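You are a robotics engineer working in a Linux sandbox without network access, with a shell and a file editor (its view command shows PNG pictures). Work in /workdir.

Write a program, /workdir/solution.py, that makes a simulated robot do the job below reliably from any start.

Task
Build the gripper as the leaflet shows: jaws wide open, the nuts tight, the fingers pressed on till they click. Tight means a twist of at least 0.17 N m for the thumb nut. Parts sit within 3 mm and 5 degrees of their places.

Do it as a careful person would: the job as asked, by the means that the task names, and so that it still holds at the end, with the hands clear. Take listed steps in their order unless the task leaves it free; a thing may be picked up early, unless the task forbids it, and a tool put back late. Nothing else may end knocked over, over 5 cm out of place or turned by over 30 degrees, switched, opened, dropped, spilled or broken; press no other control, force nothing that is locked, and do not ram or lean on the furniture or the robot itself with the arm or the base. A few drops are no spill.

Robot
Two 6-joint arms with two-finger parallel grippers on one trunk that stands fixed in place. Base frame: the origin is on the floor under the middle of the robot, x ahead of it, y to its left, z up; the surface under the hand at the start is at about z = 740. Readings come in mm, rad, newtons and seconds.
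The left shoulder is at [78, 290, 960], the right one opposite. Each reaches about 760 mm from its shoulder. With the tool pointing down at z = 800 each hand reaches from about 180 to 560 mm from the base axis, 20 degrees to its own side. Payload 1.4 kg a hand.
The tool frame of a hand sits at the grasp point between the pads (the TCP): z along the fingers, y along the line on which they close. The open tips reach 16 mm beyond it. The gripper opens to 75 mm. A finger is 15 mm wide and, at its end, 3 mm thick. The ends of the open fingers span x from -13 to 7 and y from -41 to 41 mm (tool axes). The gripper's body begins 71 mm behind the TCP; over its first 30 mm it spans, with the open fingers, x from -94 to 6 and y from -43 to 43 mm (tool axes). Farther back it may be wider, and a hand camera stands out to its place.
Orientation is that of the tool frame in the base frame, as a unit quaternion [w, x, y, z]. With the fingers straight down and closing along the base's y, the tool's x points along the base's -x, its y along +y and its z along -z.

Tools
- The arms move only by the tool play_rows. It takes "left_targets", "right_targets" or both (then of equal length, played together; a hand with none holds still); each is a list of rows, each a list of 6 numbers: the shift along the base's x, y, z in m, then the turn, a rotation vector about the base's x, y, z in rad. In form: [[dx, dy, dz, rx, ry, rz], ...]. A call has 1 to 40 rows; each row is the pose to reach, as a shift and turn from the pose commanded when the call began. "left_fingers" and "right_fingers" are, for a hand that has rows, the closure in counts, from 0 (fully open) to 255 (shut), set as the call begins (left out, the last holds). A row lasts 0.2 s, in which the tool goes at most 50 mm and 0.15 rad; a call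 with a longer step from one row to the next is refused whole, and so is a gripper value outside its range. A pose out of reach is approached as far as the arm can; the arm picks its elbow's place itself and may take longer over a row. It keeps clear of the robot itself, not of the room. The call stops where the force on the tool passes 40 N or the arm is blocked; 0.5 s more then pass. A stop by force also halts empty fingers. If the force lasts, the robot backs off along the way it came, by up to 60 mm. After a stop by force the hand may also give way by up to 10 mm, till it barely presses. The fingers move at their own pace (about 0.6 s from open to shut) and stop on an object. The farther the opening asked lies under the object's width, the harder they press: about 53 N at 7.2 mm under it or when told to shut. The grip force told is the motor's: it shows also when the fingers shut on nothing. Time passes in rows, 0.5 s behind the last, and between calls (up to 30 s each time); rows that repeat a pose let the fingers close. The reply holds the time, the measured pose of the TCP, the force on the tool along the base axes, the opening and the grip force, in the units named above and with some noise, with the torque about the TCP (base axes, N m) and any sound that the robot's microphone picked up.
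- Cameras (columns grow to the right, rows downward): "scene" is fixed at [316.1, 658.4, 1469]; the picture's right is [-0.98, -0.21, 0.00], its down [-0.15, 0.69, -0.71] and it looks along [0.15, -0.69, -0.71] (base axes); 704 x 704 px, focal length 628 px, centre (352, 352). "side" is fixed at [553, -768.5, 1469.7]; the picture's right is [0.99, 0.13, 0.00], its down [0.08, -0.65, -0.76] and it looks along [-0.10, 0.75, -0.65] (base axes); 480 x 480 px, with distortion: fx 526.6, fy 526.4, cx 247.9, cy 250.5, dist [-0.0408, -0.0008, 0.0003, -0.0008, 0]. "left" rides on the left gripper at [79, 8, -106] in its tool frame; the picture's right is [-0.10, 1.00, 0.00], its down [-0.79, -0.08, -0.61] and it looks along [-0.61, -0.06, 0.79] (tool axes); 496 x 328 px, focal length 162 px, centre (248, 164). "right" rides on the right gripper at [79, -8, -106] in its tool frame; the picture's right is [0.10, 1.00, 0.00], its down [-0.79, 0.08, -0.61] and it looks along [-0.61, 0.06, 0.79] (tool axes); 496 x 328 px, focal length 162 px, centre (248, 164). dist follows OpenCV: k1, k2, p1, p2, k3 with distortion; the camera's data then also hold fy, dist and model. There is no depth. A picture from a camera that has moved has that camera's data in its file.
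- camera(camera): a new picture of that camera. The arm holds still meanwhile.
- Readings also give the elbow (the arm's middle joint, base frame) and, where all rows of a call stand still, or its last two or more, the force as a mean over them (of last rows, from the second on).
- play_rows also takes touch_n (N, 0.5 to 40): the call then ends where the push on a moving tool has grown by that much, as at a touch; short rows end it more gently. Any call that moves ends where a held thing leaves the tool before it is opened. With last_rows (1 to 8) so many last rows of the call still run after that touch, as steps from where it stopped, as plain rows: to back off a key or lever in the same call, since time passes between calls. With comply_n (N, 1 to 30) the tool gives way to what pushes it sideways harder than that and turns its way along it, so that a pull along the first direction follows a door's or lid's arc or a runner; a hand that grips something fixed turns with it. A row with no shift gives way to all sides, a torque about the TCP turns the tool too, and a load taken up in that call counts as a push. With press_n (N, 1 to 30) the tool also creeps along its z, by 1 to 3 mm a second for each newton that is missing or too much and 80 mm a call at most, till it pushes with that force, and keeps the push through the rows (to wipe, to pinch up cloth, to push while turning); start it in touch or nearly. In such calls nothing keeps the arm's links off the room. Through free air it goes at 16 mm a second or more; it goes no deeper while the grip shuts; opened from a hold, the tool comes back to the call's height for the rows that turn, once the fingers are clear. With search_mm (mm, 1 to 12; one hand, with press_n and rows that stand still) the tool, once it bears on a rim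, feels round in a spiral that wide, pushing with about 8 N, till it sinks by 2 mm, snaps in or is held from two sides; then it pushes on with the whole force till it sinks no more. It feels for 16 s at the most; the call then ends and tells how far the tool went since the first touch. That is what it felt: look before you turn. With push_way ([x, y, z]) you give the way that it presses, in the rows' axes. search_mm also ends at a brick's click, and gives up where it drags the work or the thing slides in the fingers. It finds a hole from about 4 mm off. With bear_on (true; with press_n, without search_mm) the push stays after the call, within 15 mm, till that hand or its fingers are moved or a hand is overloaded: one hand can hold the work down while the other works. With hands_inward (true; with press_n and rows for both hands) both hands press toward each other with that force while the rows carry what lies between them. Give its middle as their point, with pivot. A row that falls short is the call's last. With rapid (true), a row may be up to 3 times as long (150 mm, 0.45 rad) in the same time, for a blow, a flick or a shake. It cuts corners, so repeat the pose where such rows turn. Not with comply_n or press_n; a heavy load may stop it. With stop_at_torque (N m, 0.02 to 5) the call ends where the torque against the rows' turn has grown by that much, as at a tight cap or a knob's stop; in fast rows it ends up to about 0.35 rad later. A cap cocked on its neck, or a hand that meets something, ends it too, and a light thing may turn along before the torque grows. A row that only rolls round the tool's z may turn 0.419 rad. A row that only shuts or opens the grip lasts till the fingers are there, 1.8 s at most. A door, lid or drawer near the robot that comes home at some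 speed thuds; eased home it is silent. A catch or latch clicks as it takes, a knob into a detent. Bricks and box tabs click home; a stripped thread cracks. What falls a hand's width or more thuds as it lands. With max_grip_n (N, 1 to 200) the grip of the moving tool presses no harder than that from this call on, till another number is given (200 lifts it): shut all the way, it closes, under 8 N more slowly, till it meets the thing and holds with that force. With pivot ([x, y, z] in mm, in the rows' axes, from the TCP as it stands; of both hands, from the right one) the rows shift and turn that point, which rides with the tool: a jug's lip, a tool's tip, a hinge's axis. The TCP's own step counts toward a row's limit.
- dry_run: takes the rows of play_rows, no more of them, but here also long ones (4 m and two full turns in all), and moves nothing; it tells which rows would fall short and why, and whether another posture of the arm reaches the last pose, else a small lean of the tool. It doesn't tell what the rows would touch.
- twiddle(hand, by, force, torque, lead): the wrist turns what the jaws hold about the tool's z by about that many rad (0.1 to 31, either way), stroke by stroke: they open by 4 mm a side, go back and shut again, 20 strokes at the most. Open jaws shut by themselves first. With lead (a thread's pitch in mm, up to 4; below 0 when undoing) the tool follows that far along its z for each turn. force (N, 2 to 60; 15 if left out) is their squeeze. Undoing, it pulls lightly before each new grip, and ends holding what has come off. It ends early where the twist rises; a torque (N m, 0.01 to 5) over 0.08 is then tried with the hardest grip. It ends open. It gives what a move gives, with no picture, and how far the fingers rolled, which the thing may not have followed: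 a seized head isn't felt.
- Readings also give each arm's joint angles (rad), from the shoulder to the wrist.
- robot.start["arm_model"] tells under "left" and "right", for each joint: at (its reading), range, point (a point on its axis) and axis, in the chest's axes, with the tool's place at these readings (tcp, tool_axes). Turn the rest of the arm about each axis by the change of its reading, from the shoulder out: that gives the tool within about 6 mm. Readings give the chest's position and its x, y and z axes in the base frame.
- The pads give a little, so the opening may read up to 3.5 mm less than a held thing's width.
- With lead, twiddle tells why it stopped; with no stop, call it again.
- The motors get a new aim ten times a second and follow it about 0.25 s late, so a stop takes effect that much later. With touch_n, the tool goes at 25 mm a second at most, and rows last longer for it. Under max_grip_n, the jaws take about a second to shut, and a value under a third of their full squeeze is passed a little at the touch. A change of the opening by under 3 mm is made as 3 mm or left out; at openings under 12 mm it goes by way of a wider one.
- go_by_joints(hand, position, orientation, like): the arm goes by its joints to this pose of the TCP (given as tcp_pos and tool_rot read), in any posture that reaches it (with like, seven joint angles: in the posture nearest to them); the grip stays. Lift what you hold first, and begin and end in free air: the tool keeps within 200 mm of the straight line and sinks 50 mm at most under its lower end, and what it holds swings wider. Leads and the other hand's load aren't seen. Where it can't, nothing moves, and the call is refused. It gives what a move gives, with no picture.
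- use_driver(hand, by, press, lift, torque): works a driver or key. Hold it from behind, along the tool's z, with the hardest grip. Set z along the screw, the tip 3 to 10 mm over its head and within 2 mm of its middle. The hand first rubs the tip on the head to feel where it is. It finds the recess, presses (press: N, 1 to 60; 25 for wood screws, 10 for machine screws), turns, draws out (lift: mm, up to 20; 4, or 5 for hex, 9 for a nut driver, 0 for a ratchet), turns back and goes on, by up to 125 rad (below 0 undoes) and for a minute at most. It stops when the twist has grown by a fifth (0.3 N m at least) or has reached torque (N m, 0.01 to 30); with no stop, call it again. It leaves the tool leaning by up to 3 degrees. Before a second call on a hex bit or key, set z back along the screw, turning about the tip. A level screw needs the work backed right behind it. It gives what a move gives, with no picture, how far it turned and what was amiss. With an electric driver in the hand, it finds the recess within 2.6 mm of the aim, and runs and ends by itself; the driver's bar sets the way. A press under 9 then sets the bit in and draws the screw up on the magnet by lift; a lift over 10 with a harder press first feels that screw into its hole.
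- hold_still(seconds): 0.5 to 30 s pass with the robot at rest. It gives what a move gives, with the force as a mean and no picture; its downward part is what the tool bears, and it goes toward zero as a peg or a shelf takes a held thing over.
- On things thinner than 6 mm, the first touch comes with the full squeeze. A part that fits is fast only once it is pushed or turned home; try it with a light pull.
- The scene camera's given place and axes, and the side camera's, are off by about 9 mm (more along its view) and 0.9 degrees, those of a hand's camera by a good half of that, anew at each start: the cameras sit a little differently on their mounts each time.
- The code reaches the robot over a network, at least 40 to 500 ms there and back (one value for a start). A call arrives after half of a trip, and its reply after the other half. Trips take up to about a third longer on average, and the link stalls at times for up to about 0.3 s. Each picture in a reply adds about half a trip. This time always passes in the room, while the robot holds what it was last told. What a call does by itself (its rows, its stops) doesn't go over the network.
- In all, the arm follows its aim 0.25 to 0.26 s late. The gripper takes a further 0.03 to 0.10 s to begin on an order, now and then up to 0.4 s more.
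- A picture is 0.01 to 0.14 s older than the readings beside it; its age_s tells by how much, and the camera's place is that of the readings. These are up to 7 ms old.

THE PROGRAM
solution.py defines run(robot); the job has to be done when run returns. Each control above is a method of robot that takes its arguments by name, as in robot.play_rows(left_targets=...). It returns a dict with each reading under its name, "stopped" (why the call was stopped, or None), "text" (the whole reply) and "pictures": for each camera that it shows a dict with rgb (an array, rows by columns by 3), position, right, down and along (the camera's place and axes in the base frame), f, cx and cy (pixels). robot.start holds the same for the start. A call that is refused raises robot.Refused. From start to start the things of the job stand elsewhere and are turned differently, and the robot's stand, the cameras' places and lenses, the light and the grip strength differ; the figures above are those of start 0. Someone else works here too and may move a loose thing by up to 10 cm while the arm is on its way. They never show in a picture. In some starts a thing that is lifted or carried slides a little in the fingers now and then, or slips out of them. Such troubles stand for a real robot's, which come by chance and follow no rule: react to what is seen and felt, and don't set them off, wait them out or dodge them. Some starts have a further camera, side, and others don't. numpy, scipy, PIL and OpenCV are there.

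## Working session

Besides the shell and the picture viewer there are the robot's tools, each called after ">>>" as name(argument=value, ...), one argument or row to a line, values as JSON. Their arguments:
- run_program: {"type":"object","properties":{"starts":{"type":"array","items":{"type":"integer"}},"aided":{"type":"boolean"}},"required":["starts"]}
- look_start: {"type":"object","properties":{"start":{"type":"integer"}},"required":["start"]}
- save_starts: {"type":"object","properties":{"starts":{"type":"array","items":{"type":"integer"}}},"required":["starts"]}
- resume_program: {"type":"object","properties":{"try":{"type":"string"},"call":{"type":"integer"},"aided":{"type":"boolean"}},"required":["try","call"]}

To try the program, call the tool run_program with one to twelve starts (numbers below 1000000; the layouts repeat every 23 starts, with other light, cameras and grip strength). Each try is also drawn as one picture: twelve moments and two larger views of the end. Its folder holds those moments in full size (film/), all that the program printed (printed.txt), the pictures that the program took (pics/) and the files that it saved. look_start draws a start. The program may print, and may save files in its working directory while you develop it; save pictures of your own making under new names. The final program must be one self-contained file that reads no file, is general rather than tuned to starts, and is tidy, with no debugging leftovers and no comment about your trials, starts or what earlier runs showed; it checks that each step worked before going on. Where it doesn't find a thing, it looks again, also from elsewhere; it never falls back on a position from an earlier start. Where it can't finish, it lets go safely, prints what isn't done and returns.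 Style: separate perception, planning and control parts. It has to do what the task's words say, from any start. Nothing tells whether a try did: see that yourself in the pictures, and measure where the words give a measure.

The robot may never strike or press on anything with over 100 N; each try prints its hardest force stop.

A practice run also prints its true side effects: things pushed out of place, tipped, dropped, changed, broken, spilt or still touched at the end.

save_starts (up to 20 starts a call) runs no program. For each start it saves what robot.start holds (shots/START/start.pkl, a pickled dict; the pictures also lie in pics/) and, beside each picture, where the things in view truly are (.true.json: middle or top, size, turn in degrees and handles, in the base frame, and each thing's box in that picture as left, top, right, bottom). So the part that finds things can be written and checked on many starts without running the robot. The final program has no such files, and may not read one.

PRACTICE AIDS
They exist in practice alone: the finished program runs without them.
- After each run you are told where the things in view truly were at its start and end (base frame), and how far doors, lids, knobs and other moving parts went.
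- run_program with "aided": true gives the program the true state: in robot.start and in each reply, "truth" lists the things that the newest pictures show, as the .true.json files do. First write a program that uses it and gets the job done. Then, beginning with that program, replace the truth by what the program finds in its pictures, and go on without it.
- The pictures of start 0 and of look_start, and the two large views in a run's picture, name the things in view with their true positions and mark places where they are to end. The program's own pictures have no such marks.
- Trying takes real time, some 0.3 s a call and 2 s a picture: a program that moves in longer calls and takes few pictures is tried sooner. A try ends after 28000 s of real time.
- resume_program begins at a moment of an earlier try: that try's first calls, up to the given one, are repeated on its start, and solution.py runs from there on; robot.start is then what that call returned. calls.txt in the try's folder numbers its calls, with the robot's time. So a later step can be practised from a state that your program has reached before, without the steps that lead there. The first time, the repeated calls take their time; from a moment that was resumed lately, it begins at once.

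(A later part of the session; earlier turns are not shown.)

```bash
cd /workdir && cat src/55_plan.py
```

```text
# ======================================================================================
# Planning: grips, free space, and the way of a part from where it lies to where it goes.
# ======================================================================================

PAD_CENTRE, JAW_TIP = np.array([-0.5, 0.0, 10.5]), np.array([1.25, 0.0, 15.6])
HOVER = 50.0


def box_points(*ranges, spacing=16.0):
    """Points on the surface of a box."""
    axes = [np.linspace(low, high, 2 + int((high - low) / spacing)) for low, high in ranges]
    grid = np.array(list(itertools.product(*axes)))
    return grid[((grid == grid.min(0)) | (grid == grid.max(0))).any(1)]


JAW_POINTS = JAWS[1].edges[::2, :3]
JAW_POINTS = np.r_[JAW_POINTS[JAW_POINTS[:, 2] > -50], JAWS[1].corners]
BODY_POINTS = np.concatenate([box_points((-30, 6), (-50, 50), (-70, -63)), box_points((-94, 6), (-43, 43), (-101, -71)),
                              box_points((-94, 6), (-52, 52), (-230, -101), spacing=30)])
CAMERA_POINTS = 17 * np.array([p / norm(p) for p in box_points((-1, 1), (-1, 1), (-1, 1), spacing=1.5)]) + (84, 0, -112)


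def jaw_points(opening):
    return np.r_[JAW_POINTS + (0, opening / 2, 0), JAW_POINTS * (1, -1, 1) - (0, opening / 2, 0)]


def body_points(side):
    return np.r_[BODY_POINTS, CAMERA_POINTS + (0, 8 * side, 0)]


class Grip:
    """A way to hold a part: the tool's pose in the part's frame, the width between the jaws, and a cost."""

    def __init__(self, tool, width, cost):
        self.tool, self.width, self.cost = tool, width, cost


def make_grips(kind, holds):
    """All the ways of approach that keep the hand off the part.

    A hold is a point, a closing direction, a width, a cost, and the height in the part's frame down to which the jaws
    reach (None: the middle of the pads comes to the point)."""
    grips, outline = [], SHAPES[kind].edges[:, :3]
    for point, closing, width, cost, floor in holds:
        for sign, pitch in itertools.product((1, -1), range(-180, 180, 5) if floor is None else range(-55, 56, 5)):
            across = sign * np.array(closing, float)
            down = np.array(Y_AXIS) if across[2] else -UP
            axes = np.array([np.cross(across, down), across, down]).T @ rot_y(pitch * DEG)
            tool = pose(point - axes @ PAD_CENTRE, axes)
            if floor is not None:
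                tool = raised(tool, floor - apply(tool, JAW_POINTS)[:, 2].min())
            x, y, z = apply(inverse(tool), outline).T
            levels, outside = (-62, -8.8, 4, 15.6), np.abs(y) - width / 2
            in_jaw = ((z < 16.5) & (x < 7) & (x > np.interp(z, levels, (-61, -24, -16, -4.5)))
                      & (outside > 0.7) & (outside < np.interp(z, levels, (38, 17, 15, 13))))
            if z.min() > -58 and not in_jaw.any():
                grips.append(Grip(tool, width, cost))
    return grips


X_AXIS, Y_AXIS = (1, 0, 0), (0, 1, 0)
RESCUE = 8  # the cost of a grip that serves only to turn a fallen part
GRIPS = {kind: make_grips(kind, holds) for kind, holds in {
    "palm": [((0, 0, 19), rot_z(turn * DEG)[1], 8, 0, DECK + 2) for turn in range(0, 180, 15)],
    "wheel": [((0, 0, 6), Y_AXIS, 20, cost, floor) for cost, floor in ((0, 0), (4, None), (7, 5))],
    "pinion": [((0, 0, 6), rot_z(15 * DEG)[1], 34, cost, floor) for cost, floor in ((0, 0), (7, 5))],
    "rack": [((-46, 0, 20), Y_AXIS, 9.6, 0, 15), ((-46, 0, 27), X_AXIS, 11.6, 1, 23)] + [((x, 0, 6), Y_AXIS, 24, 2, 0) for x in (-14.5, 9, 32.5)]
            + [((0, -2, 6), UP, 12, RESCUE, None)],
    "keeper": [((x, 0, 3), Y_AXIS, 31, cost + abs(x) / 10, floor) for x in (0, -15, 15) for cost, floor in ((0, -2.5), (3, 0))],
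    "nut": [((0, 0, 9), Y_AXIS, 24, cost, floor) for cost, floor in ((0, 0), (4, None), (7, 6))],
    "finger": [((0, -8, 12), X_AXIS, 20, 0, 5), ((0, 12, 50), Y_AXIS, 16, 1, None), ((0, 0, 10), Y_AXIS, 42, 2, None),
               ((0, 9, 20), X_AXIS, 20, RESCUE, None)],
    "pad": [((0, 0, 14), closing, width, cost, floor) for closing, width in ((X_AXIS, 20), (Y_AXIS, 24)) for cost, floor in ((0, 0), (4, None), (3, 13))],
}.items()}
GRIPS["nut"] += [Grip(flipped("nut") @ grip.tool, grip.width, 4) for grip in GRIPS["nut"] if grip.cost == 0]

# How far the hand may tilt while it fits a part, and while it takes one from the table or leaves one there.
FITTING_TILT = {kind: angle * DEG for kind, angle in dict(wheel=30, pinion=30, rack=20, keeper=20, nut=1, finger=10, pad=10).items()}
TABLE_TILT = 55 * DEG
# Up to this distance from its shoulder a hand that points straight down can roll through its whole range.
TURNING_REACH = 482.0


def room_to_trunk(tools):
    """How far the wrist, the camera and the hand stay ahead of where they could meet the robot's own body."""
    points = np.array([(-44, 0, -166, 1), (79, 0, -106, 1), (0, 0, 0, 1), (-94, 0, -90, 1)])
    return (tools[..., 0, :] @ points.T - (207, 190, 202, 222)).min(-1)


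def posture_costs(arm, tools):
    """How awkward each tool pose is for the arm, down there and hovering above; infinite if out of reach."""
    above = tools.copy()
    above[..., 2, 3] += HOVER
    joints = arm.solve(tools)
    room = np.minimum(leeway(joints), leeway(arm.solve(above)))
    costs = 3 * ramp(room, 0.35, 0.05) ** 2 + 4 * ramp(joints[..., 2], 2.3, 2.7) + 0.5 * joints[..., 4] ** 2 + 0.1 * joints[..., 5] ** 2
    for failed in arm.shunned:
        away = tools[..., :3, :] - failed[:3]
        costs += 6 * ((norm(away[..., 3], axis=-1) < 25) & (norm(away[..., :3], axis=(-2, -1)) < 0.5))
    return np.where((room > 0.05) & (room_to_trunk(tools) > 0), costs + ramp(room_to_trunk(tools), 20, 0), np.inf)


def grip_costs(arm, terrain, frames, grips, gape, steepest, give=0.0):
    """The cost of each grip (columns) on a part at each pose (rows), with the jaws open by `gape` beyond its width."""
    tools = np.array(frames)[:, None] @ np.array([grip.tool for grip in grips])[None]
    tilt = np.arccos(np.clip(-tools[..., 2, 2], -1, 1))
    costs = np.full(tilt.shape, np.inf)
    level = (tilt < steepest + 0.02) & (np.abs(tools[..., 2, 1]) < 0.6)
    costs[level] = posture_costs(arm, tools[level]) + (tilt[level] / (25 * DEG)) ** 2
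    widths = np.array([grip.width for grip in grips])
    for width in set(widths):
        chosen = np.isfinite(costs) & (widths == width)
        jaws = jaw_points(width + gape)
        tight, roomy = (terrain.clearance(tools[chosen], jaws, margin) for margin in (1, 4))
        body = terrain.clearance(tools[chosen], body_points(arm.side), 10)
        costs[chosen] += np.where((tight > -0.6 - give) & (body > 3), 1.5 * ramp(roomy, -0.6, -3) + 2 * ramp(body, 15, 4), np.inf)
    return costs


class Move:
    """One arm takes a part, with its frame taken as `start`, by a grip and brings it to a goal."""

    def __init__(self, cost, arm=None, grip=None, start=None, goal=None):
        self.cost, self.arm, self.grip, self.start, self.goal = cost, arm, grip, start, goal


class Goals:
    """Poses to which a part may be brought, the cost of going on from each, and how far the hand may tilt there."""

    def __init__(self, poses, steepest=TABLE_TILT, costs=0.0, final=False):
        self.poses, self.steepest, self.costs, self.final = np.array(poses), steepest, np.reshape(costs, (-1, 1)), final

    def leaving_costs(self, arm, terrain, kind, grips):
        costs = grip_costs(arm, terrain, self.poses, grips, 6, self.steepest, 2.5 * (kind == "keeper")) + self.costs
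        if self.final:
            costs[:, [grip.cost >= RESCUE for grip in grips]] = np.inf
        if self.final and kind == "nut":
            costs[norm(self.poses[:, :2, 3] - shoulder(arm.side)[:2], axis=1) > TURNING_REACH] = np.inf
        return costs


def move_costs(arm, terrain, kind, starts, goals):
    """The cost of taking the part at each start (rows) with each grip (columns) to the best goal, and each grip's best goal."""
    grips = GRIPS[kind]
    leaving = goals.leaving_costs(arm, terrain, kind, grips)
    usable = np.flatnonzero(np.isfinite(leaving).any(0))
    totals = np.full((len(starts), len(grips)), np.inf)
    if len(usable):
        totals[:, usable] = grip_costs(arm, terrain, starts, [grips[i] for i in usable], 12, TABLE_TILT)
    return totals + leaving.min(0) + [grip.cost for grip in grips], leaving.argmin(0)


def best_move(arms, terrain, part, goals):
    """The cheapest move by one of the arms that brings the part to one of the goals, or None."""
    best, starts = Move(np.inf), [part.pose @ turn for turn in SYMMETRIES[part.kind]]
    for arm in arms:
        totals, goal = move_costs(arm, terrain, part.kind, starts, goals)
        start, grip = np.unravel_index(totals.argmin(), totals.shape)
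        if totals[start, grip] < best.cost:
            best = Move(totals[start, grip], arm, GRIPS[part.kind][grip], starts[start], goals.poses[goal[grip]])
    return best if best.arm else None


RELAY_PLACES = [(440, 300), (440, -300), (390, 170), (390, -170), (470, 0)]


def elbow_room(kind):
    return norm(SHAPES[kind].high - SHAPES[kind].low) / 2 + 20


def resting_places(terrain, kind, rests):
    """Poses in which a part could be left on free spots of the table; each row holds poses that look the same."""
    grid = np.array(list(itertools.product(range(260, 561, 15), range(-520, 521, 15))))
    grid = grid[terrain.room(grid) > elbow_room(kind)]
    spots = {tuple(grid[norm(grid - wish, axis=1).argmin()]) for wish in RELAY_PLACES if len(grid)}
    copies = SYMMETRIES[kind][::max(1, len(SYMMETRIES[kind]) // 4)]
    return np.array([[pose((*spot, 0)) @ turn @ RESTS[kind][index][0] @ copy for copy in copies]
                     for spot in sorted(spots) for turn in turns(18) for index in rests]).reshape(-1, len(copies), 4, 4)


def stages(arms, terrain, kind, seats):
    """The goals for a part, nearest to its seat first: the seats, places one move before them, places two moves before them."""
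    goals = Goals([seat @ turn for seat in seats for turn in SYMMETRIES[kind]], FITTING_TILT[kind], final=True)
    yield goals
    for rests in ([0], range(1 if kind == "keeper" else len(RESTS[kind]))):
        places = resting_places(terrain, kind, rests)
        poses = places.reshape(-1, 4, 4)
        onward = np.min([move_costs(arm, terrain, kind, poses, goals)[0].min(1) for arm in arms], 0)
        onward = np.repeat(onward.reshape(places.shape[:2]).min(1), places.shape[1])
        if not np.isfinite(onward).any():
            return
        goals = Goals(poses[np.isfinite(onward)], costs=2 * onward[np.isfinite(onward)])
        yield goals


def plan_move(arms, terrain, part, seats):
    """The next move on the part's way to one of the seats, and whether it ends there. An awkward move is weighed against a detour."""
    best, final, least = None, False, np.inf
    for detours, goals in enumerate(stages(arms, terrain, part.kind, seats)):
        move = best_move(arms, terrain, part, goals)
        if move and move.cost + 6 * detours < least:
            best, final, least = move, goals.final, move.cost + 6 * detours
        if least < 11 + 6 * detours:
            break
    return best, final


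class Drag:
    """The shut jaws come down at `tool`, behind or on a part that no grip reaches, and draw it along by `shift`."""

    def __init__(self, cost, arm=None, tool=None, shift=None):
        self.cost, self.arm, self.tool, self.shift = cost, arm, tool, shift


def plan_drag(arms, terrain, part):
    """A far part is drawn towards a shoulder; one that is hemmed in is pushed a short way to any side."""
    best, middle, own = Drag(np.inf), part.middle(), Terrain([(part.shape, part.pose)])
    far = reach_to(middle) > 560
    length, widest = (66.0, 40) if far else (36.0, 160)
    outline, top = part.shape.edges[:, :3], apply(part.pose, part.shape.corners)[:, 2].max()
    angles = np.array(list(itertools.product(range(2, 71, 4), range(-105, 106, 35)))) * DEG
    for arm, swerve in itertools.product(arms, np.arange(-widest, widest + 1, 20) * DEG):
        way = rot_z(heading(shoulder(arm.side) - middle) + swerve)[:, 0]
        course = np.array([shifted(part.pose, way * share * length) for share in np.linspace(0.4, 1, 5)])
        if (middle + way * length)[0] < 240 or terrain.clearance(course, outline, 2).min() < -3:
            continue
        ahead, aside, _ = ((apply(part.pose, outline) - middle) @ rot_z(heading(way))).T
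        extent = -ahead[np.abs(aside) < 4].min()
        for behind in np.arange(0, extent + 16, 3):
            tip = np.r_[(middle - way * behind)[:2], top + 30]
            tools = np.array([tool_at(arm.side, tip, *each) @ pose(-JAW_TIP) for each in angles])
            drop = own.clearance(tools, jaw_points(0), 1)
            tools[:, 2, 3] -= drop
            ends = tools.copy()
            ends[:, :3, 3] += way * length
            free = np.all([terrain.clearance(at, points, margin) > least for at in (tools, ends)
                           for points, margin, least in ((jaw_points(0), 4, -1), (body_points(arm.side), 10, 6))], 0)
            hook = np.clip(drop - 30, 0, 8)
            costs = posture_costs(arm, tools) + posture_costs(arm, ends) + angles[:, 0] + (3 if far else 0.5) * abs(swerve) + behind / 20
            costs = np.where(free, costs - hook / 2 + max(0, extent - behind) / 3, np.inf)
            if costs.min() < best.cost:
                best = Drag(costs.min(), arm, tools[costs.argmin()], way * length)
    return best if best.arm else None


def sites(world):
    """Poses of the palm at which a hand can work straight down on all of it, best first, each with the parts in its way."""
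    poses = [world.palm] + [pose((x, y, TABLE_Z), rot_z(turn * DEG))
                            for x, y, turn in itertools.product(range(315, 421, 15), range(-200, 201, 20), range(0, 180, 15))]
    poses = np.array(poses)
    spots = poses[:, :2] @ np.array([(x, y, 0, 1) for x, y in STUDS + [(-55, -18), (55, 18)]]).T
    reached = sum(norm(spots - shoulder(side)[:2, None], axis=1) < TURNING_REACH - 12 for side in (1, -1)) * (spots[:, 0] > 280)
    costs = np.where(reached > 0, 0.6 * (2 - reached), np.inf).sum(1) + norm(poses[:, :2, 3] - (345, 0), axis=1) / 200

    def in_the_way(shape, frame, margin):
        local = (apply(frame, shape.edges[::3, :3])[None] - poses[:, None, :3, 3]) @ poses[:, :3, :3]
        return (np.abs(local[..., :2]) < PALM.high[:2] + margin).all(2).any(1)

    blocking = np.array([in_the_way(part.shape, part.pose, 18) for part in world.loose]).reshape(-1, len(poses))
    blocking[:, 0] = False
    costs += 2 * blocking.sum(0) + 2 * (np.arange(len(poses)) > 0)
    if world.stand is not None:
        costs[1:][in_the_way(STAND, world.stand, 45)[1:]] = np.inf
    for index in np.argsort(costs)[:np.isfinite(costs).sum()]:
        yield poses[index], [part for part, blocks in zip(world.loose, blocking[:, index]) if blocks]


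def transit(arm, terrain, goal, load=np.zeros((0, 3))):
    """A joint path to `goal`, arched by the shoulder as much as the hand and its load need to stay clear."""
    points = np.r_[jaw_points(arm.opening)[::3], body_points(arm.side), load]
    start, change = arm.joints, goal - arm.joints
    way = displacement(arm.place_of(start), arm.place_of(goal))
    count = 2 + int(max(norm(way[:3]) / 38, norm(way[3:]) / 0.12, np.abs(change).max() / 0.12))
    shares = np.linspace(0, 1, count + 3)
    ends = np.array([arm.place_of(start), arm.place_of(goal)])
    at_ends, best = terrain.clearance(ends, points, 15), (-np.inf, None)
    for arch in np.arange(0, 0.8, 0.06):
        path = start + change * ramp(shares, 0.1 * (arch > 0), 1 - 0.1 * (arch > 0))[:, None]
        path[:, 1] -= arch * ramp(np.minimum(shares, 1 - shares), 0, 0.25)
        tools = np.array([arm.place_of(joints) for joints in path])
        # Near an end the hand may be as close to things as it is there.
        away = norm(tools[:, None, :2, 3] - ends[:, :2, 3], axis=2)
        spare = (terrain.clearance(tools, points, 15) - np.minimum(30, (at_ends - 2 + np.maximum(away - 40, 0)).min(1))).min()
        if spare > best[0] + 3 or spare > 0:
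            best = spare, path
        if spare > 0:
            break
    log(*("arch", arch, best[0], at_ends) * int(best[0] <= 0 or arch > 0.2))
    return list(best[1][1:])


def viewpoint(arm, terrain, point, distance, tilt=0.0, roll=0.0, lean=0.0):
    """The tool pose nearest to the wished angles from which the camera has `point` well in view."""
    sight = arm.mount[:3, 3] + distance * np.array([-0.3, 0, 0.954])
    angles = np.array(list(itertools.product(range(-20, 61, 10), range(-100, 101, 20), (-20, 0, 20)))) * DEG
    tools = np.array([tool_at(arm.side, point, *each) @ pose(-sight) for each in angles])
    costs = posture_costs(arm, tools) + (((angles - (tilt, roll, lean)) / (0.25, 0.5, 0.2)) ** 2).sum(1)
    costs[terrain.clearance(tools, np.r_[jaw_points(arm.opening), body_points(arm.side)], 20) < 30] = np.inf
    return tools[costs.argmin()] if np.isfinite(costs.min()) else None
```

```bash
cd /workdir && cat src/60_arm.py src/35_kinematics.py
```

```text
# ======================================================================================
# Control, part 1: one arm with soft, sticky joints, its hand and its camera.
# ======================================================================================

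FRICTION = np.array([6, 25, 13, 13, 11, 12]) / 1000
SAG = np.array([0, 4, 3.5, 0, 0, 0]) / 1000
BACKLASH = np.array([2.5, 0, 0, 0, 2.5, 0]) / 1000
STIFFNESS = np.array([80, 80, 80, 12, 10, 10]) * 1000.0
RUN_UP = np.array([-18, 0, 0, 0, 36, -24]) / 1000
RUN_UP_HEIGHT = 24.0
WIDEST = 75.0


class Arm:
    """Poses that go in and out are true ones: `errors` holds the offsets of the joints and of the tool."""

    def __init__(self, robot, name):
        self.robot, self.name, self.side = robot, name, SIDES[name]
        self.errors, self.direction, self.pushing = np.zeros(12), np.zeros(6), 0
        self.lead = {1: FRICTION - SAG, -1: -FRICTION - SAG}
        self.shunned = []  # tool poses at which a step has failed
        self.clicks, self.weight = 0, 0.0
        self.read(robot.start)
        self.mount = inverse(self.tool()) @ camera_pose(robot.start["pictures"][name])
        self.command, self.in_step, self.partner = self.tool(), False, None

    def read(self, reply):
        angles, side = reply[self.name + "_joint angles"], self.side
        rounded = np.array([-side * angles[0], angles[1], angles[3], angles[4], side * (angles[5] - math.pi / 2), -side * angles[6]])
        miss = reply[self.name + "_tcp_pos"] - forward(side, rounded)[:3, 3]
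        self.joints = rounded + np.linalg.lstsq(jacobian(side, rounded)[:3], miss, rcond=0.05)[0]
        self.opening = reply[self.name + "_grip_width"]
        self.force = np.array(reply.get(self.name + "_mean force", reply[self.name + "_ft_force"]))
        self.torque = np.array(reply[self.name + "_ft_torque"])
        self.stopped = reply.get("stopped")
        self.clicks += any(sound in str(reply.get("heard", "")) for sound in ("snap", "click"))
        self.fell_short = "out of reach" in reply.get("text", "")

    def tool(self, errors=None):
        errors = self.errors if errors is None else errors
        return forward(self.side, self.joints + errors[:6] - BACKLASH * self.direction) @ twist(errors[6:])

    def solve(self, tools):
        return backward(self.side, tools @ inverse(twist(self.errors[6:]))) - self.errors[:6]

    def place_of(self, joints):
        return forward(self.side, joints + self.errors[:6]) @ twist(self.errors[6:])

    def picture(self):
        tool = self.tool()
        picture = Picture(self.robot.camera(camera=self.name)["pictures"][self.name], tool @ self.mount, self)
        picture.hand = hand_bodies(self.side, self.opening, tool)
        return picture

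    def deflection(self, joints, force, torque=(0, 0, 0)):
        """How far the joints' commands must lead for the tool to exert a force in N and a torque in N m."""
        return jacobian(self.side, joints).T @ np.r_[force, 1000 * np.asarray(torque)] / STIFFNESS

    def neutral(self):
        """The command under which the arm, with the weight that it carries, stays where it is."""
        return forward(self.side, self.joints - SAG + self.deflection(self.joints, self.weight * UP))

    def guess_command(self):
        """After a call that moved the command by itself: infer it from the motors' load."""
        self.command, self.in_step = forward(self.side, self.joints - self.deflection(self.joints, self.force, self.torque)), False

    def get_in_step(self):
        """In free air: give an absolute command, so that the command is known exactly again."""
        if not self.in_step:
            here = self.neutral()
            x, y, z, w = Rotation.from_matrix(here[:3, :3]).as_quat().tolist()
            try:
                self.read(self.robot.go_by_joints(hand=self.name, position=here[:3, 3].tolist(), orientation=[w, x, y, z]))
                self.command, self.in_step = here, True
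            except self.robot.Refused:
                self.guess_command()

    def play(self, poses, opening=None, **options):
        """Send commanded poses as rows. Tells whether all of them were played."""
        rows, last, pace = [], self.command, 3 if options.get("rapid") else 1
        for goal in poses:
            step = displacement(last, goal)
            count = 1 + int(max(norm(step[:3]) / 48, norm(step[3:]) / 0.145) / pace)
            rows, last = rows + [blend(last, goal, (i + 1) / count) for i in range(count)], goal
        if opening is not None:
            options[self.name + "_fingers"] = int(np.clip(round(255 * (1 - opening / WIDEST)), 0, 255))
        for first in range(0, len(rows), 40):
            chunk = rows[first:first + 40]
            options[self.name + "_targets"] = [(displacement(self.command, row) / (1000, 1000, 1000, 1, 1, 1)).tolist() for row in chunk]
            self.read(self.robot.play_rows(**options))
            self.command = chunk[-1]
            if self.stopped:
                self.command = forward(self.side, self.joints)
                self.in_step = self.partner.in_step = False
                return False
            if self.fell_short:
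                self.guess_command()
                return False
        return True

    def follow(self, path, opening=None, pushes=None, **options):
        """Move the joints through a path, one row each; the commands lead by the friction and by the `pushes` in N."""
        last, lead, poses = self.resting(), -SAG, []
        for joints, push in zip(path, pushes or [0] * len(path)):
            moving = np.abs(joints - last) > 5e-4
            self.direction = np.where(moving, np.sign(joints - last), self.direction)
            lead = np.where(moving, np.where(self.direction > 0, self.lead[1], self.lead[-1]), lead)
            poses.append(forward(self.side, joints + BACKLASH * self.direction + lead + self.deflection(joints, (self.weight - push) * UP)))
            last = joints
        done = self.play(poses, opening, **options)
        self.pushing = pushes[-1] if pushes and done else 0
        return done

    def line(self, target, start=None, step=35.0):
        """The joint path of a straight move."""
        start = self.tool() if start is None else start
        way = displacement(start, target)
        count = 1 + int(max(norm(way[:3]) / step, norm(way[3:]) / 0.11))
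        return self.reachable([blend(start, target, (i + 1) / count) for i in range(count)])

    def reachable(self, tools):
        path = self.solve(np.array(tools))
        return [joints for joints, room in zip(path, leeway(path + self.errors[:6])) if room > -0.1]

    def descent(self, target, clear, beyond=0.0):
        """A joint path down onto a pose. All joints have a run-up, and from the height `clear` on it is straight."""
        heights = np.r_[np.linspace(clear + RUN_UP_HEIGHT, clear, 5), np.linspace(clear, -beyond, 2 + int((clear + beyond) / 6))[1:]]
        path = self.solve(np.array([raised(target, height) for height in heights]))
        path += RUN_UP * ramp(heights, clear, clear + RUN_UP_HEIGHT)[:, None]
        return list(path[~np.isnan(path).any(1)])

    def land(self, target, clear=0.0, beyond=0.0, lead_in=None, opening=None):
        """Come down on a pose in one steady move, which lets the joints slide rather than stick and slip."""
        path = self.descent(target, clear, beyond)
        if lead_in is None:
            lift = max(0, target[2, 3] + clear - self.tool()[2, 3])
            above = raised(self.tool(), lift)
            lead_in = self.line(above, step=12) * int(lift > 2) + self.line(self.place_of(path[0]), above)
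        return self.follow(lead_in + path + path[-1:], opening)

    def learn_friction(self, target):
        """After a landing in free air: take part of each joint's miss into its lead."""
        miss = np.clip(self.resting() - self.solve(target), -0.008, 0.008)
        for sign in (1, -1):
            self.lead[sign] = self.lead[sign] - 0.25 * np.nan_to_num(miss) * (self.direction == sign)

    def overtravel(self):
        """How far to aim beyond a contact to be sure of a light push in spite of the shoulder's friction."""
        return 0.02 * norm(apply(self.tool(), -TOOL_OFFSET) - shoulder(self.side))

    def resting(self):
        return self.joints - BACKLASH * self.direction

    def push(self, force, joints=None, opening=None, **options):
        """Change the downward push to `force` in steps of 4 N, with the joints aimed at one place."""
        pushes = list(np.linspace(self.pushing, force, 2 + int(abs(force - self.pushing) / 4))[1:]) + [force] * 2
        return self.follow([self.resting() if joints is None else joints] * len(pushes), opening, pushes, **options)

    def relax(self):
        """Bring the command back to where the arm rests; a sudden change would make the hand jump."""
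        if self.pushing > 9:
            self.push(4)
        self.pushing = 0
        return self.play([blend(self.command, self.neutral(), share) for share in (0.25, 0.5, 0.75, 1)])

    def set_jaws(self, opening, **options):
        return self.play([self.command] * 3, opening, **options)


# ======================================================================================
# Kinematics of one arm. `side` is 1 for the left arm and -1 for the right one.
# ======================================================================================

SIDES = {"left": 1, "right": -1}
UPPER_ARM, FOREARM, ELBOW_OFFSET, WRIST = 264.0, 245.0, 60.0, 74.0
TOOL_OFFSET = np.array([44.0, 0.0, 166.3])
JOINT_LOW = np.array([-2.5, -1.53, 0.035, -1.535, -1.53, -2.059])
JOINT_HIGH = np.array([2.5, 2.05, 3.05, 1.535, 1.53, 2.059])
TOOL_DOWN = np.diag([-1.0, 1.0, -1.0])


def shoulder(side):
    return np.array([60.0, 300.0 * side, 960.0])


def reach_to(point):
    """The horizontal distance of a point from the nearer shoulder."""
    return min(norm((point - shoulder(side))[:2]) for side in (1, -1))


def forward(side, joints):
    """The tool's pose at six joint angles."""
    swing, lift, elbow, pitch, yaw, roll = joints
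    wrist = ((20, 0, 0) + rot_y(lift) @ (0, 0, UPPER_ARM) + rot_y(lift + elbow) @ (-ELBOW_OFFSET, 0, FOREARM)
             + rot_y(lift + elbow + pitch) @ (0, 0, WRIST))
    axes = rot_z(swing) @ rot_y(lift + elbow + pitch) @ rot_x(-yaw) @ rot_z(roll)
    return pose(shoulder(side) + rot_z(swing) @ wrist + axes @ TOOL_OFFSET, axes)


def backward(side, tools):
    """The joint angles for a tool pose or an array of them; not a number where the arm is too short."""
    axes = tools[..., :3, :3]
    wrist = tools[..., :3, 3] - axes @ TOOL_OFFSET - shoulder(side)
    swing = np.arctan2(wrist[..., 1], wrist[..., 0])
    c, s = np.cos(swing)[..., None], np.sin(swing)[..., None]
    ahead, across = c * axes[..., 0, :] + s * axes[..., 1, :], c * axes[..., 1, :] - s * axes[..., 0, :]
    yaw, roll = np.arcsin(np.clip(across[..., 2], -1, 1)), np.arctan2(across[..., 0], across[..., 1])
    slope = np.arctan2(ahead[..., 2], axes[..., 2, 2]) % (2 * math.pi)
    out = np.hypot(wrist[..., 0], wrist[..., 1]) - 20 - WRIST * np.sin(slope)
    up = wrist[..., 2] - WRIST * np.cos(slope)
    forearm = math.hypot(FOREARM, ELBOW_OFFSET)
    cosine = (out ** 2 + up ** 2 - UPPER_ARM ** 2 - forearm ** 2) / (2 * UPPER_ARM * forearm)
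    bend = np.arccos(np.where(np.abs(cosine) <= 1, cosine, np.nan))
    lift = np.arctan2(out, up) - np.arctan2(forearm * np.sin(bend), UPPER_ARM + forearm * np.cos(bend))
    elbow = bend + math.atan2(ELBOW_OFFSET, FOREARM)
    return np.stack([swing, lift, elbow, slope - lift - elbow, yaw, roll], -1)


def leeway(joints):
    """How far the joints are from their nearest limit, the stretched elbow included; negative if out of reach."""
    room = np.minimum(joints - np.maximum(JOINT_LOW, (-9, -9, 0.3, -9, -9, -9)), JOINT_HIGH - joints).min(-1)
    return np.nan_to_num(room, nan=-1.0)


def displacement(start, end):
    """The shift and the turn, both in base axes, that lead from one pose to another."""
    return np.r_[end[:3, 3] - start[:3, 3], rot_log(end[:3, :3] @ start[:3, :3].T)]


def jacobian(side, joints):
    tool = forward(side, joints)
    return np.array([displacement(tool, forward(side, joints + step)) for step in 1e-4 * np.eye(6)]).T / 1e-4


def tool_at(side, position, tilt=0.0, roll=0.0, lean=0.0):
    """A tool pose that points down, tilted away from the shoulder, leant sideways and rolled about its own axis."""
    away = heading(np.asarray(position) - shoulder(side))
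    return pose(position, rot_z(away) @ rot_x(lean) @ rot_y(-tilt) @ TOOL_DOWN @ rot_z(roll))
```

```bash
cd /workdir && cat src/70_skills.py
```

```text
# ======================================================================================
# Control, part 2: looking, picking, putting down and dragging.
# ======================================================================================

CALIBRATION_VIEWS = [(230, 0, 0, 0), (200, 0, 60, 0), (200, 0, -60, 0), (170, 30, 0, 20), (170, 30, 0, -20), (170, 0, 0, 0)]
SEARCH_PLACES = [(x, y) for x in (330, 480, 640) for y in (0, 220, -220, 440, -440)]
PAD_GIVE = 1.4
PALM_WEIGHT = 6.2  # N; the other parts weigh next to nothing


class Trouble(Exception):
    """A step did not work out; the table has to be looked at anew."""


class Replan(Exception):
    """A close look showed that the plan for a step does not fit."""


class Load:
    """A part in a hand, with its pose in the tool frame."""

    def __init__(self, arm, part, frame):
        self.arm, self.part, self.pose, self.width = arm, part, frame, arm.opening
        self.has_slid = False

    def body(self):
        return self.part.shape, self.arm.tool() @ self.pose

    def points(self):
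        return apply(self.pose, self.part.shape.edges[::4, :3])

    def grip(self):
        return Grip(inverse(self.pose), self.width + PAD_GIVE, 0)

    def tool_for(self, frame):
        return frame @ inverse(self.pose)

    def slipped_out(self):
        return self.arm.opening < self.width - 3


class Handler:
    """Both arms, what they know of the table, and the part that one of them holds."""

    def __init__(self, robot):
        self.robot = robot
        self.arms = [Arm(robot, name) for name in SIDES]
        self.arms[0].partner, self.arms[1].partner = self.arms[::-1]
        self.world = World(self.arms)
        self.load, self.scene_correction, self.palm_misses = None, np.eye(4), 0

    def terrain(self, without=None):
        return self.world.terrain(self.load.part if self.load else without)

    def check(self, done, arm):
        if self.load and self.load.slipped_out():
            raise Trouble(f"the {self.load.part.kind} slipped out")
        if not done:
            raise Trouble(arm.stopped or "a pose was out of reach")

    def path_to(self, arm, goal):
        if arm.partner.tool()[0, 3] > 230:
            self.park(arm.partner)
        arm.get_in_step()
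        return transit(arm, self.terrain(), goal, *([self.load.points()] if self.load else []))

    def travel(self, arm, tool, opening=None):
        path = self.path_to(arm, arm.solve(tool))
        self.check(arm.follow(path + path[-1:], opening), arm)

    def hover(self, arm, tool, opening=None):
        """Go to a pose in free air and land on it precisely."""
        path = arm.descent(tool, 0)
        if not path:
            raise Replan
        self.check(arm.land(tool, lead_in=self.path_to(arm, path[0]), opening=opening), arm)
        log("hover", displacement(tool, arm.tool()) * (1, 1, 1, 57, 57, 57))
        if arm.weight:
            return
        if norm(displacement(tool, arm.tool())[:3]) > 26:
            raise Trouble("the hand did not get where it was sent")
        arm.learn_friction(tool)

    def rise(self, arm):
        self.check(arm.follow(arm.line(raised(arm.tool(), HOVER), step=20)), arm)

    def park(self, arm):
        for _ in range(3):
            if arm.tool()[0, 3] > 200:
                arm.get_in_step()
                arm.follow(transit(arm, self.terrain(), arm.solve(tool_at(arm.side, (170, 525 * arm.side, 950)))), WIDEST)

    def view(self, arm, point, *wishes):
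        """A picture of a point by the arm's camera, or None if it has no viewpoint for that."""
        tool = viewpoint(arm, self.terrain(), point, *wishes)
        if tool is None:
            return None
        self.travel(arm, tool, WIDEST)
        return arm.picture()

    def scene(self):
        for arm in self.arms:
            self.park(arm)
        data = self.robot.camera(camera="scene")["pictures"]["scene"]
        picture = Picture(data, self.scene_correction @ camera_pose(data))
        leaflet = find_leaflet(picture)
        if leaflet is not None:
            self.world.leaflet = leaflet
        return picture

    def calibrate(self, arm, views):
        """Look at the palm from several sides. Tells how many of the pictures showed it."""
        seen = 0
        for distance, *angles in views:
            picture = self.view(arm, self.world.palm[:3, 3] + DECK * UP, distance, *np.array(angles) * DEG)
            seen += picture is not None and self.world.see_palm(arm, picture) is not None
            keep("calib", picture, arm, self.world.bodies())
        log("errors", arm.name, seen, arm.errors * np.r_[[1000] * 6, 1, 1, 1, 57, 57, 57], self.world.calibration.state[:3])
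        return seen

    def views_of(self, point, distance):
        """Pictures of a point from three sides."""
        arm = min(self.arms, key=lambda arm: norm(point - shoulder(arm.side)))
        return filter(None, (self.view(arm, point, distance, 0, roll) for roll in (0, 1.4, -1.4)))

    def sweep(self, near=None):
        """Pictures of the whole table by the hands' cameras, beginning near a place."""
        for place in sorted(SEARCH_PLACES, key=lambda place: -place[1] if near is None else norm(near[:2] - place)):
            picture = self.view(self.arms[int(place[1] < 0)], np.r_[place, TABLE_Z], 240)
            if picture is not None:
                yield picture

    def see_closely(self, arm, part):
        """The part's pose as the hand's camera shows it, and the camera's place. The neighbours are seen too."""
        picture, expected = arm.picture(), part.pose
        if part.kind == "palm" or part in self.world.fitted:
            palm = self.see_palm(arm, picture)
            frame = palm if part.kind == "palm" else palm @ self.world.see_fitted(picture, palm, part).pose
            return frame, picture.camera[:3, 3]
        if part.perched and gap(part.pose, self.world.palm) < 130:
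            self.world.see_palm(arm, picture, [(part.shape, part.pose)])
        fit = self.world.see_loose(picture)[part]
        keep("part", picture, arm, self.world.bodies())
        if fit is None:
            self.world.forget(part)
            if self.world.known(part.kind) < COUNTS[part.kind]:
                self.world.missing[part.kind] = expected[:3, 3]
            raise Replan
        log("part", part.kind, fit.agreement, fit.samples, fit.detail, displacement(expected, fit.pose) * (1, 1, 1, 57, 57, 57))
        return fit.pose, picture.camera[:3, 3]

    def see_palm(self, arm, picture):
        palm = self.world.see_palm(arm, picture, [self.load.body()] if self.load else [])
        self.palm_misses = 0 if palm is not None else self.palm_misses + 1
        if palm is None:
            keep("nopalm", picture, arm, self.world.bodies())
            raise Trouble("the palm is not seen")
        return palm

    def see_load(self, picture):
        """Refine the pose of the part in the jaws; if it seems to have slid, search more widely. Tells whether it was seen well."""
        load, tool = self.load, self.load.arm.tool()
        pads, offset = tool @ pose(PAD_CENTRE), inverse(pose(PAD_CENTRE)) @ load.pose
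        body, small = [(load.part.shape, offset)], load.part.kind in ("wheel", "pinion", "nut", "pad")
        fit = fit_pose(picture, body, pads, spread((1.2, 0.25, 0.4 if small else 1.5), (0.3, 1.0, 0.3)), reaches=(3, 2, 2))
        log("load", fit.agreement, fit.samples, fit.detail, untwist(inverse(pads) @ fit.pose) * (1, 1, 1, 57, 57, 57))
        if not fit.good(0.75):
            slid = find_slid(picture, body, pads, fit, small and not load.part.perched)
            change = untwist(inverse(pads) @ slid.pose)
            far = norm(change[:3]) > 4.5 or norm(change[3:]) > 4 * DEG
            log("slid?", slid.agreement, slid.samples, change * (1, 1, 1, 57, 57, 57))
            if slid.good(max(0.75, fit.agreement + (0.22 if far else 0.1))):
                fit, load.has_slid = slid, load.has_slid or far
        if fit.good(0.7):
            load.pose = inverse(tool) @ fit.pose @ offset
        return fit.good(0.55)

    def surround(self, arm, part, grip, frame, eye):
        """Bring the open jaws around a part. Gives its pose: where the tips meet the table, that tells its depth better than the picture."""
        lowest = apply(frame @ grip.tool, JAW_POINTS)[:, 2].min() - frame[2, 3] + (part.pose[2, 3] - TABLE_Z if part in self.world.loose else np.inf)
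        touches, drift = lowest < 2.5, np.zeros(3)
        for _ in range(4):
            target = frame @ grip.tool
            self.check(arm.land(shifted(target, -drift), clear=14, beyond=arm.overtravel() * touches, opening=grip.width + 14), arm)
            miss = displacement(target, arm.tool())[:3]
            drift += 0.6 * np.clip(miss, -3, 3) * (1, 1, not touches)
            if touches and abs(miss[2] + lowest) < 7:
                sight = apply(frame, part.shape.middle) - eye
                frame = shifted(frame, sight * (miss[2] + lowest) / sight[2])
            off = target[:3, :3].T @ displacement(frame @ grip.tool, arm.tool())[:3]
            log("landed", miss, off, arm.force)
            if abs(off[1]) < 3 and norm(off[::2]) < 2.2:
                break
        if norm(off) > 7:
            raise Trouble(f"the jaws did not get around the {part.kind}")
        return frame

    def take(self, part, move):
        """Shut the jaws on a part."""
        arm, grip = move.arm, move.grip
        loose = part in self.world.loose
        if loose:
            part.pose = move.start
        arm.shunned.append(move.start @ grip.tool)
        self.hover(arm, raised(move.start @ grip.tool, HOVER), WIDEST)
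        frame, eye = self.see_closely(arm, part)
        if part.kind == "palm" and frame[:3, 0] @ move.start[:3, 0] < 0:
            frame = frame @ HALF_TURN
        if gap(frame, move.start) > 25 or loose and np.isinf(grip_costs(arm, self.terrain(part), [part.pose], [grip], 12, TABLE_TILT, 1 + 2 * part.perched)):
            arm.shunned.pop()
            raise Replan
        frame = self.surround(arm, part, grip, frame, eye)
        offset = untwist(inverse(frame @ grip.tool) @ arm.tool()) * (1, 0, 1, 0, 1, 0)
        arm.set_jaws(0, max_grip_n=200)
        log("closed", arm.opening, grip.width)
        if abs(arm.opening + PAD_GIVE - grip.width) > 3 + 3 * part.perched:
            raise Trouble(f"the jaws did not shut on the {part.kind} as they should")
        arm.shunned.pop()
        self.load = Load(arm, part, inverse(grip.tool @ twist(offset)))
        if part.kind == "palm":
            arm.weight = arm.pushing = PALM_WEIGHT
            self.check(arm.push(0), arm)
        if loose:
            self.world.loose.remove(part)

    def let_go(self):
        load, self.load = self.load, None
        load.arm.weight = 0
        load.arm.relax()
        load.arm.set_jaws(load.width + 9)
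        self.rise(load.arm)

    def put_down(self, goal):
        load, arm, part = self.load, self.load.arm, self.load.part
        self.hover(arm, raised(load.tool_for(goal), 35))
        picture = arm.picture()
        if part.kind != "palm" and self.see_load(picture):
            self.world.see_loose(picture, [load.body()])
        keep("load", picture, arm, self.world.bodies() + [load.body()])
        if self.terrain().clearance(goal[None], part.shape.edges[:, :3], 6)[0] < -2:
            raise Trouble("the spot is not free")
        target = load.tool_for(goal)
        if load.has_slid and not np.isfinite(grip_costs(arm, self.terrain(), [goal], [load.grip()], 6, TABLE_TILT, 2.5)):
            load.has_slid = False
            raise Trouble(f"the {part.kind} has slid in the jaws")
        self.check(arm.land(target, beyond=0.7 * arm.overtravel()), arm)
        log("put", displacement(goal, load.body()[1]) * (1, 1, 1, 57, 57, 57), arm.force)
        part.lay(pose(load.body()[1][:3, 3], goal[:3, :3]))
        if part.kind == "palm":
            self.world.calibration.move_palm(part.pose)
        else:
            self.world.loose.append(part)
        self.let_go()

    def drag(self, part, plan):
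        """Draw a part that no grip reaches towards the robot, with the shut jaws lightly pressed down behind or on it."""
        arm, expected = plan.arm, part.pose
        self.hover(arm, raised(plan.tool, 45), 36)
        frame, _ = self.see_closely(arm, part)
        plan = plan_drag([arm], self.terrain(part), part)
        if plan is None or gap(frame, expected) > 25:
            raise Replan
        self.hover(arm, raised(plan.tool, 25), 0)
        self.check(arm.land(plan.tool, clear=10, beyond=0.7 * arm.overtravel()), arm)
        log("hook", displacement(plan.tool, arm.tool()) * (1, 1, 1, 57, 57, 57), arm.force)
        path = arm.line(shifted(plan.tool, plan.shift), plan.tool, step=4)
        self.check(arm.follow(path, pushes=[3] * len(path)), arm)
        log("dragged", displacement(shifted(plan.tool, plan.shift), arm.tool()) * (1, 1, 1, 57, 57, 57), arm.force)
        part.pose = shifted(part.pose, 0.85 * plan.shift)
        self.check(arm.follow(arm.line(raised(shifted(arm.tool(), -0.1 * plan.shift), 20), step=10)), arm)
        self.hover(arm, raised(arm.tool(), 30), WIDEST)
        self.see_closely(arm, part)
```

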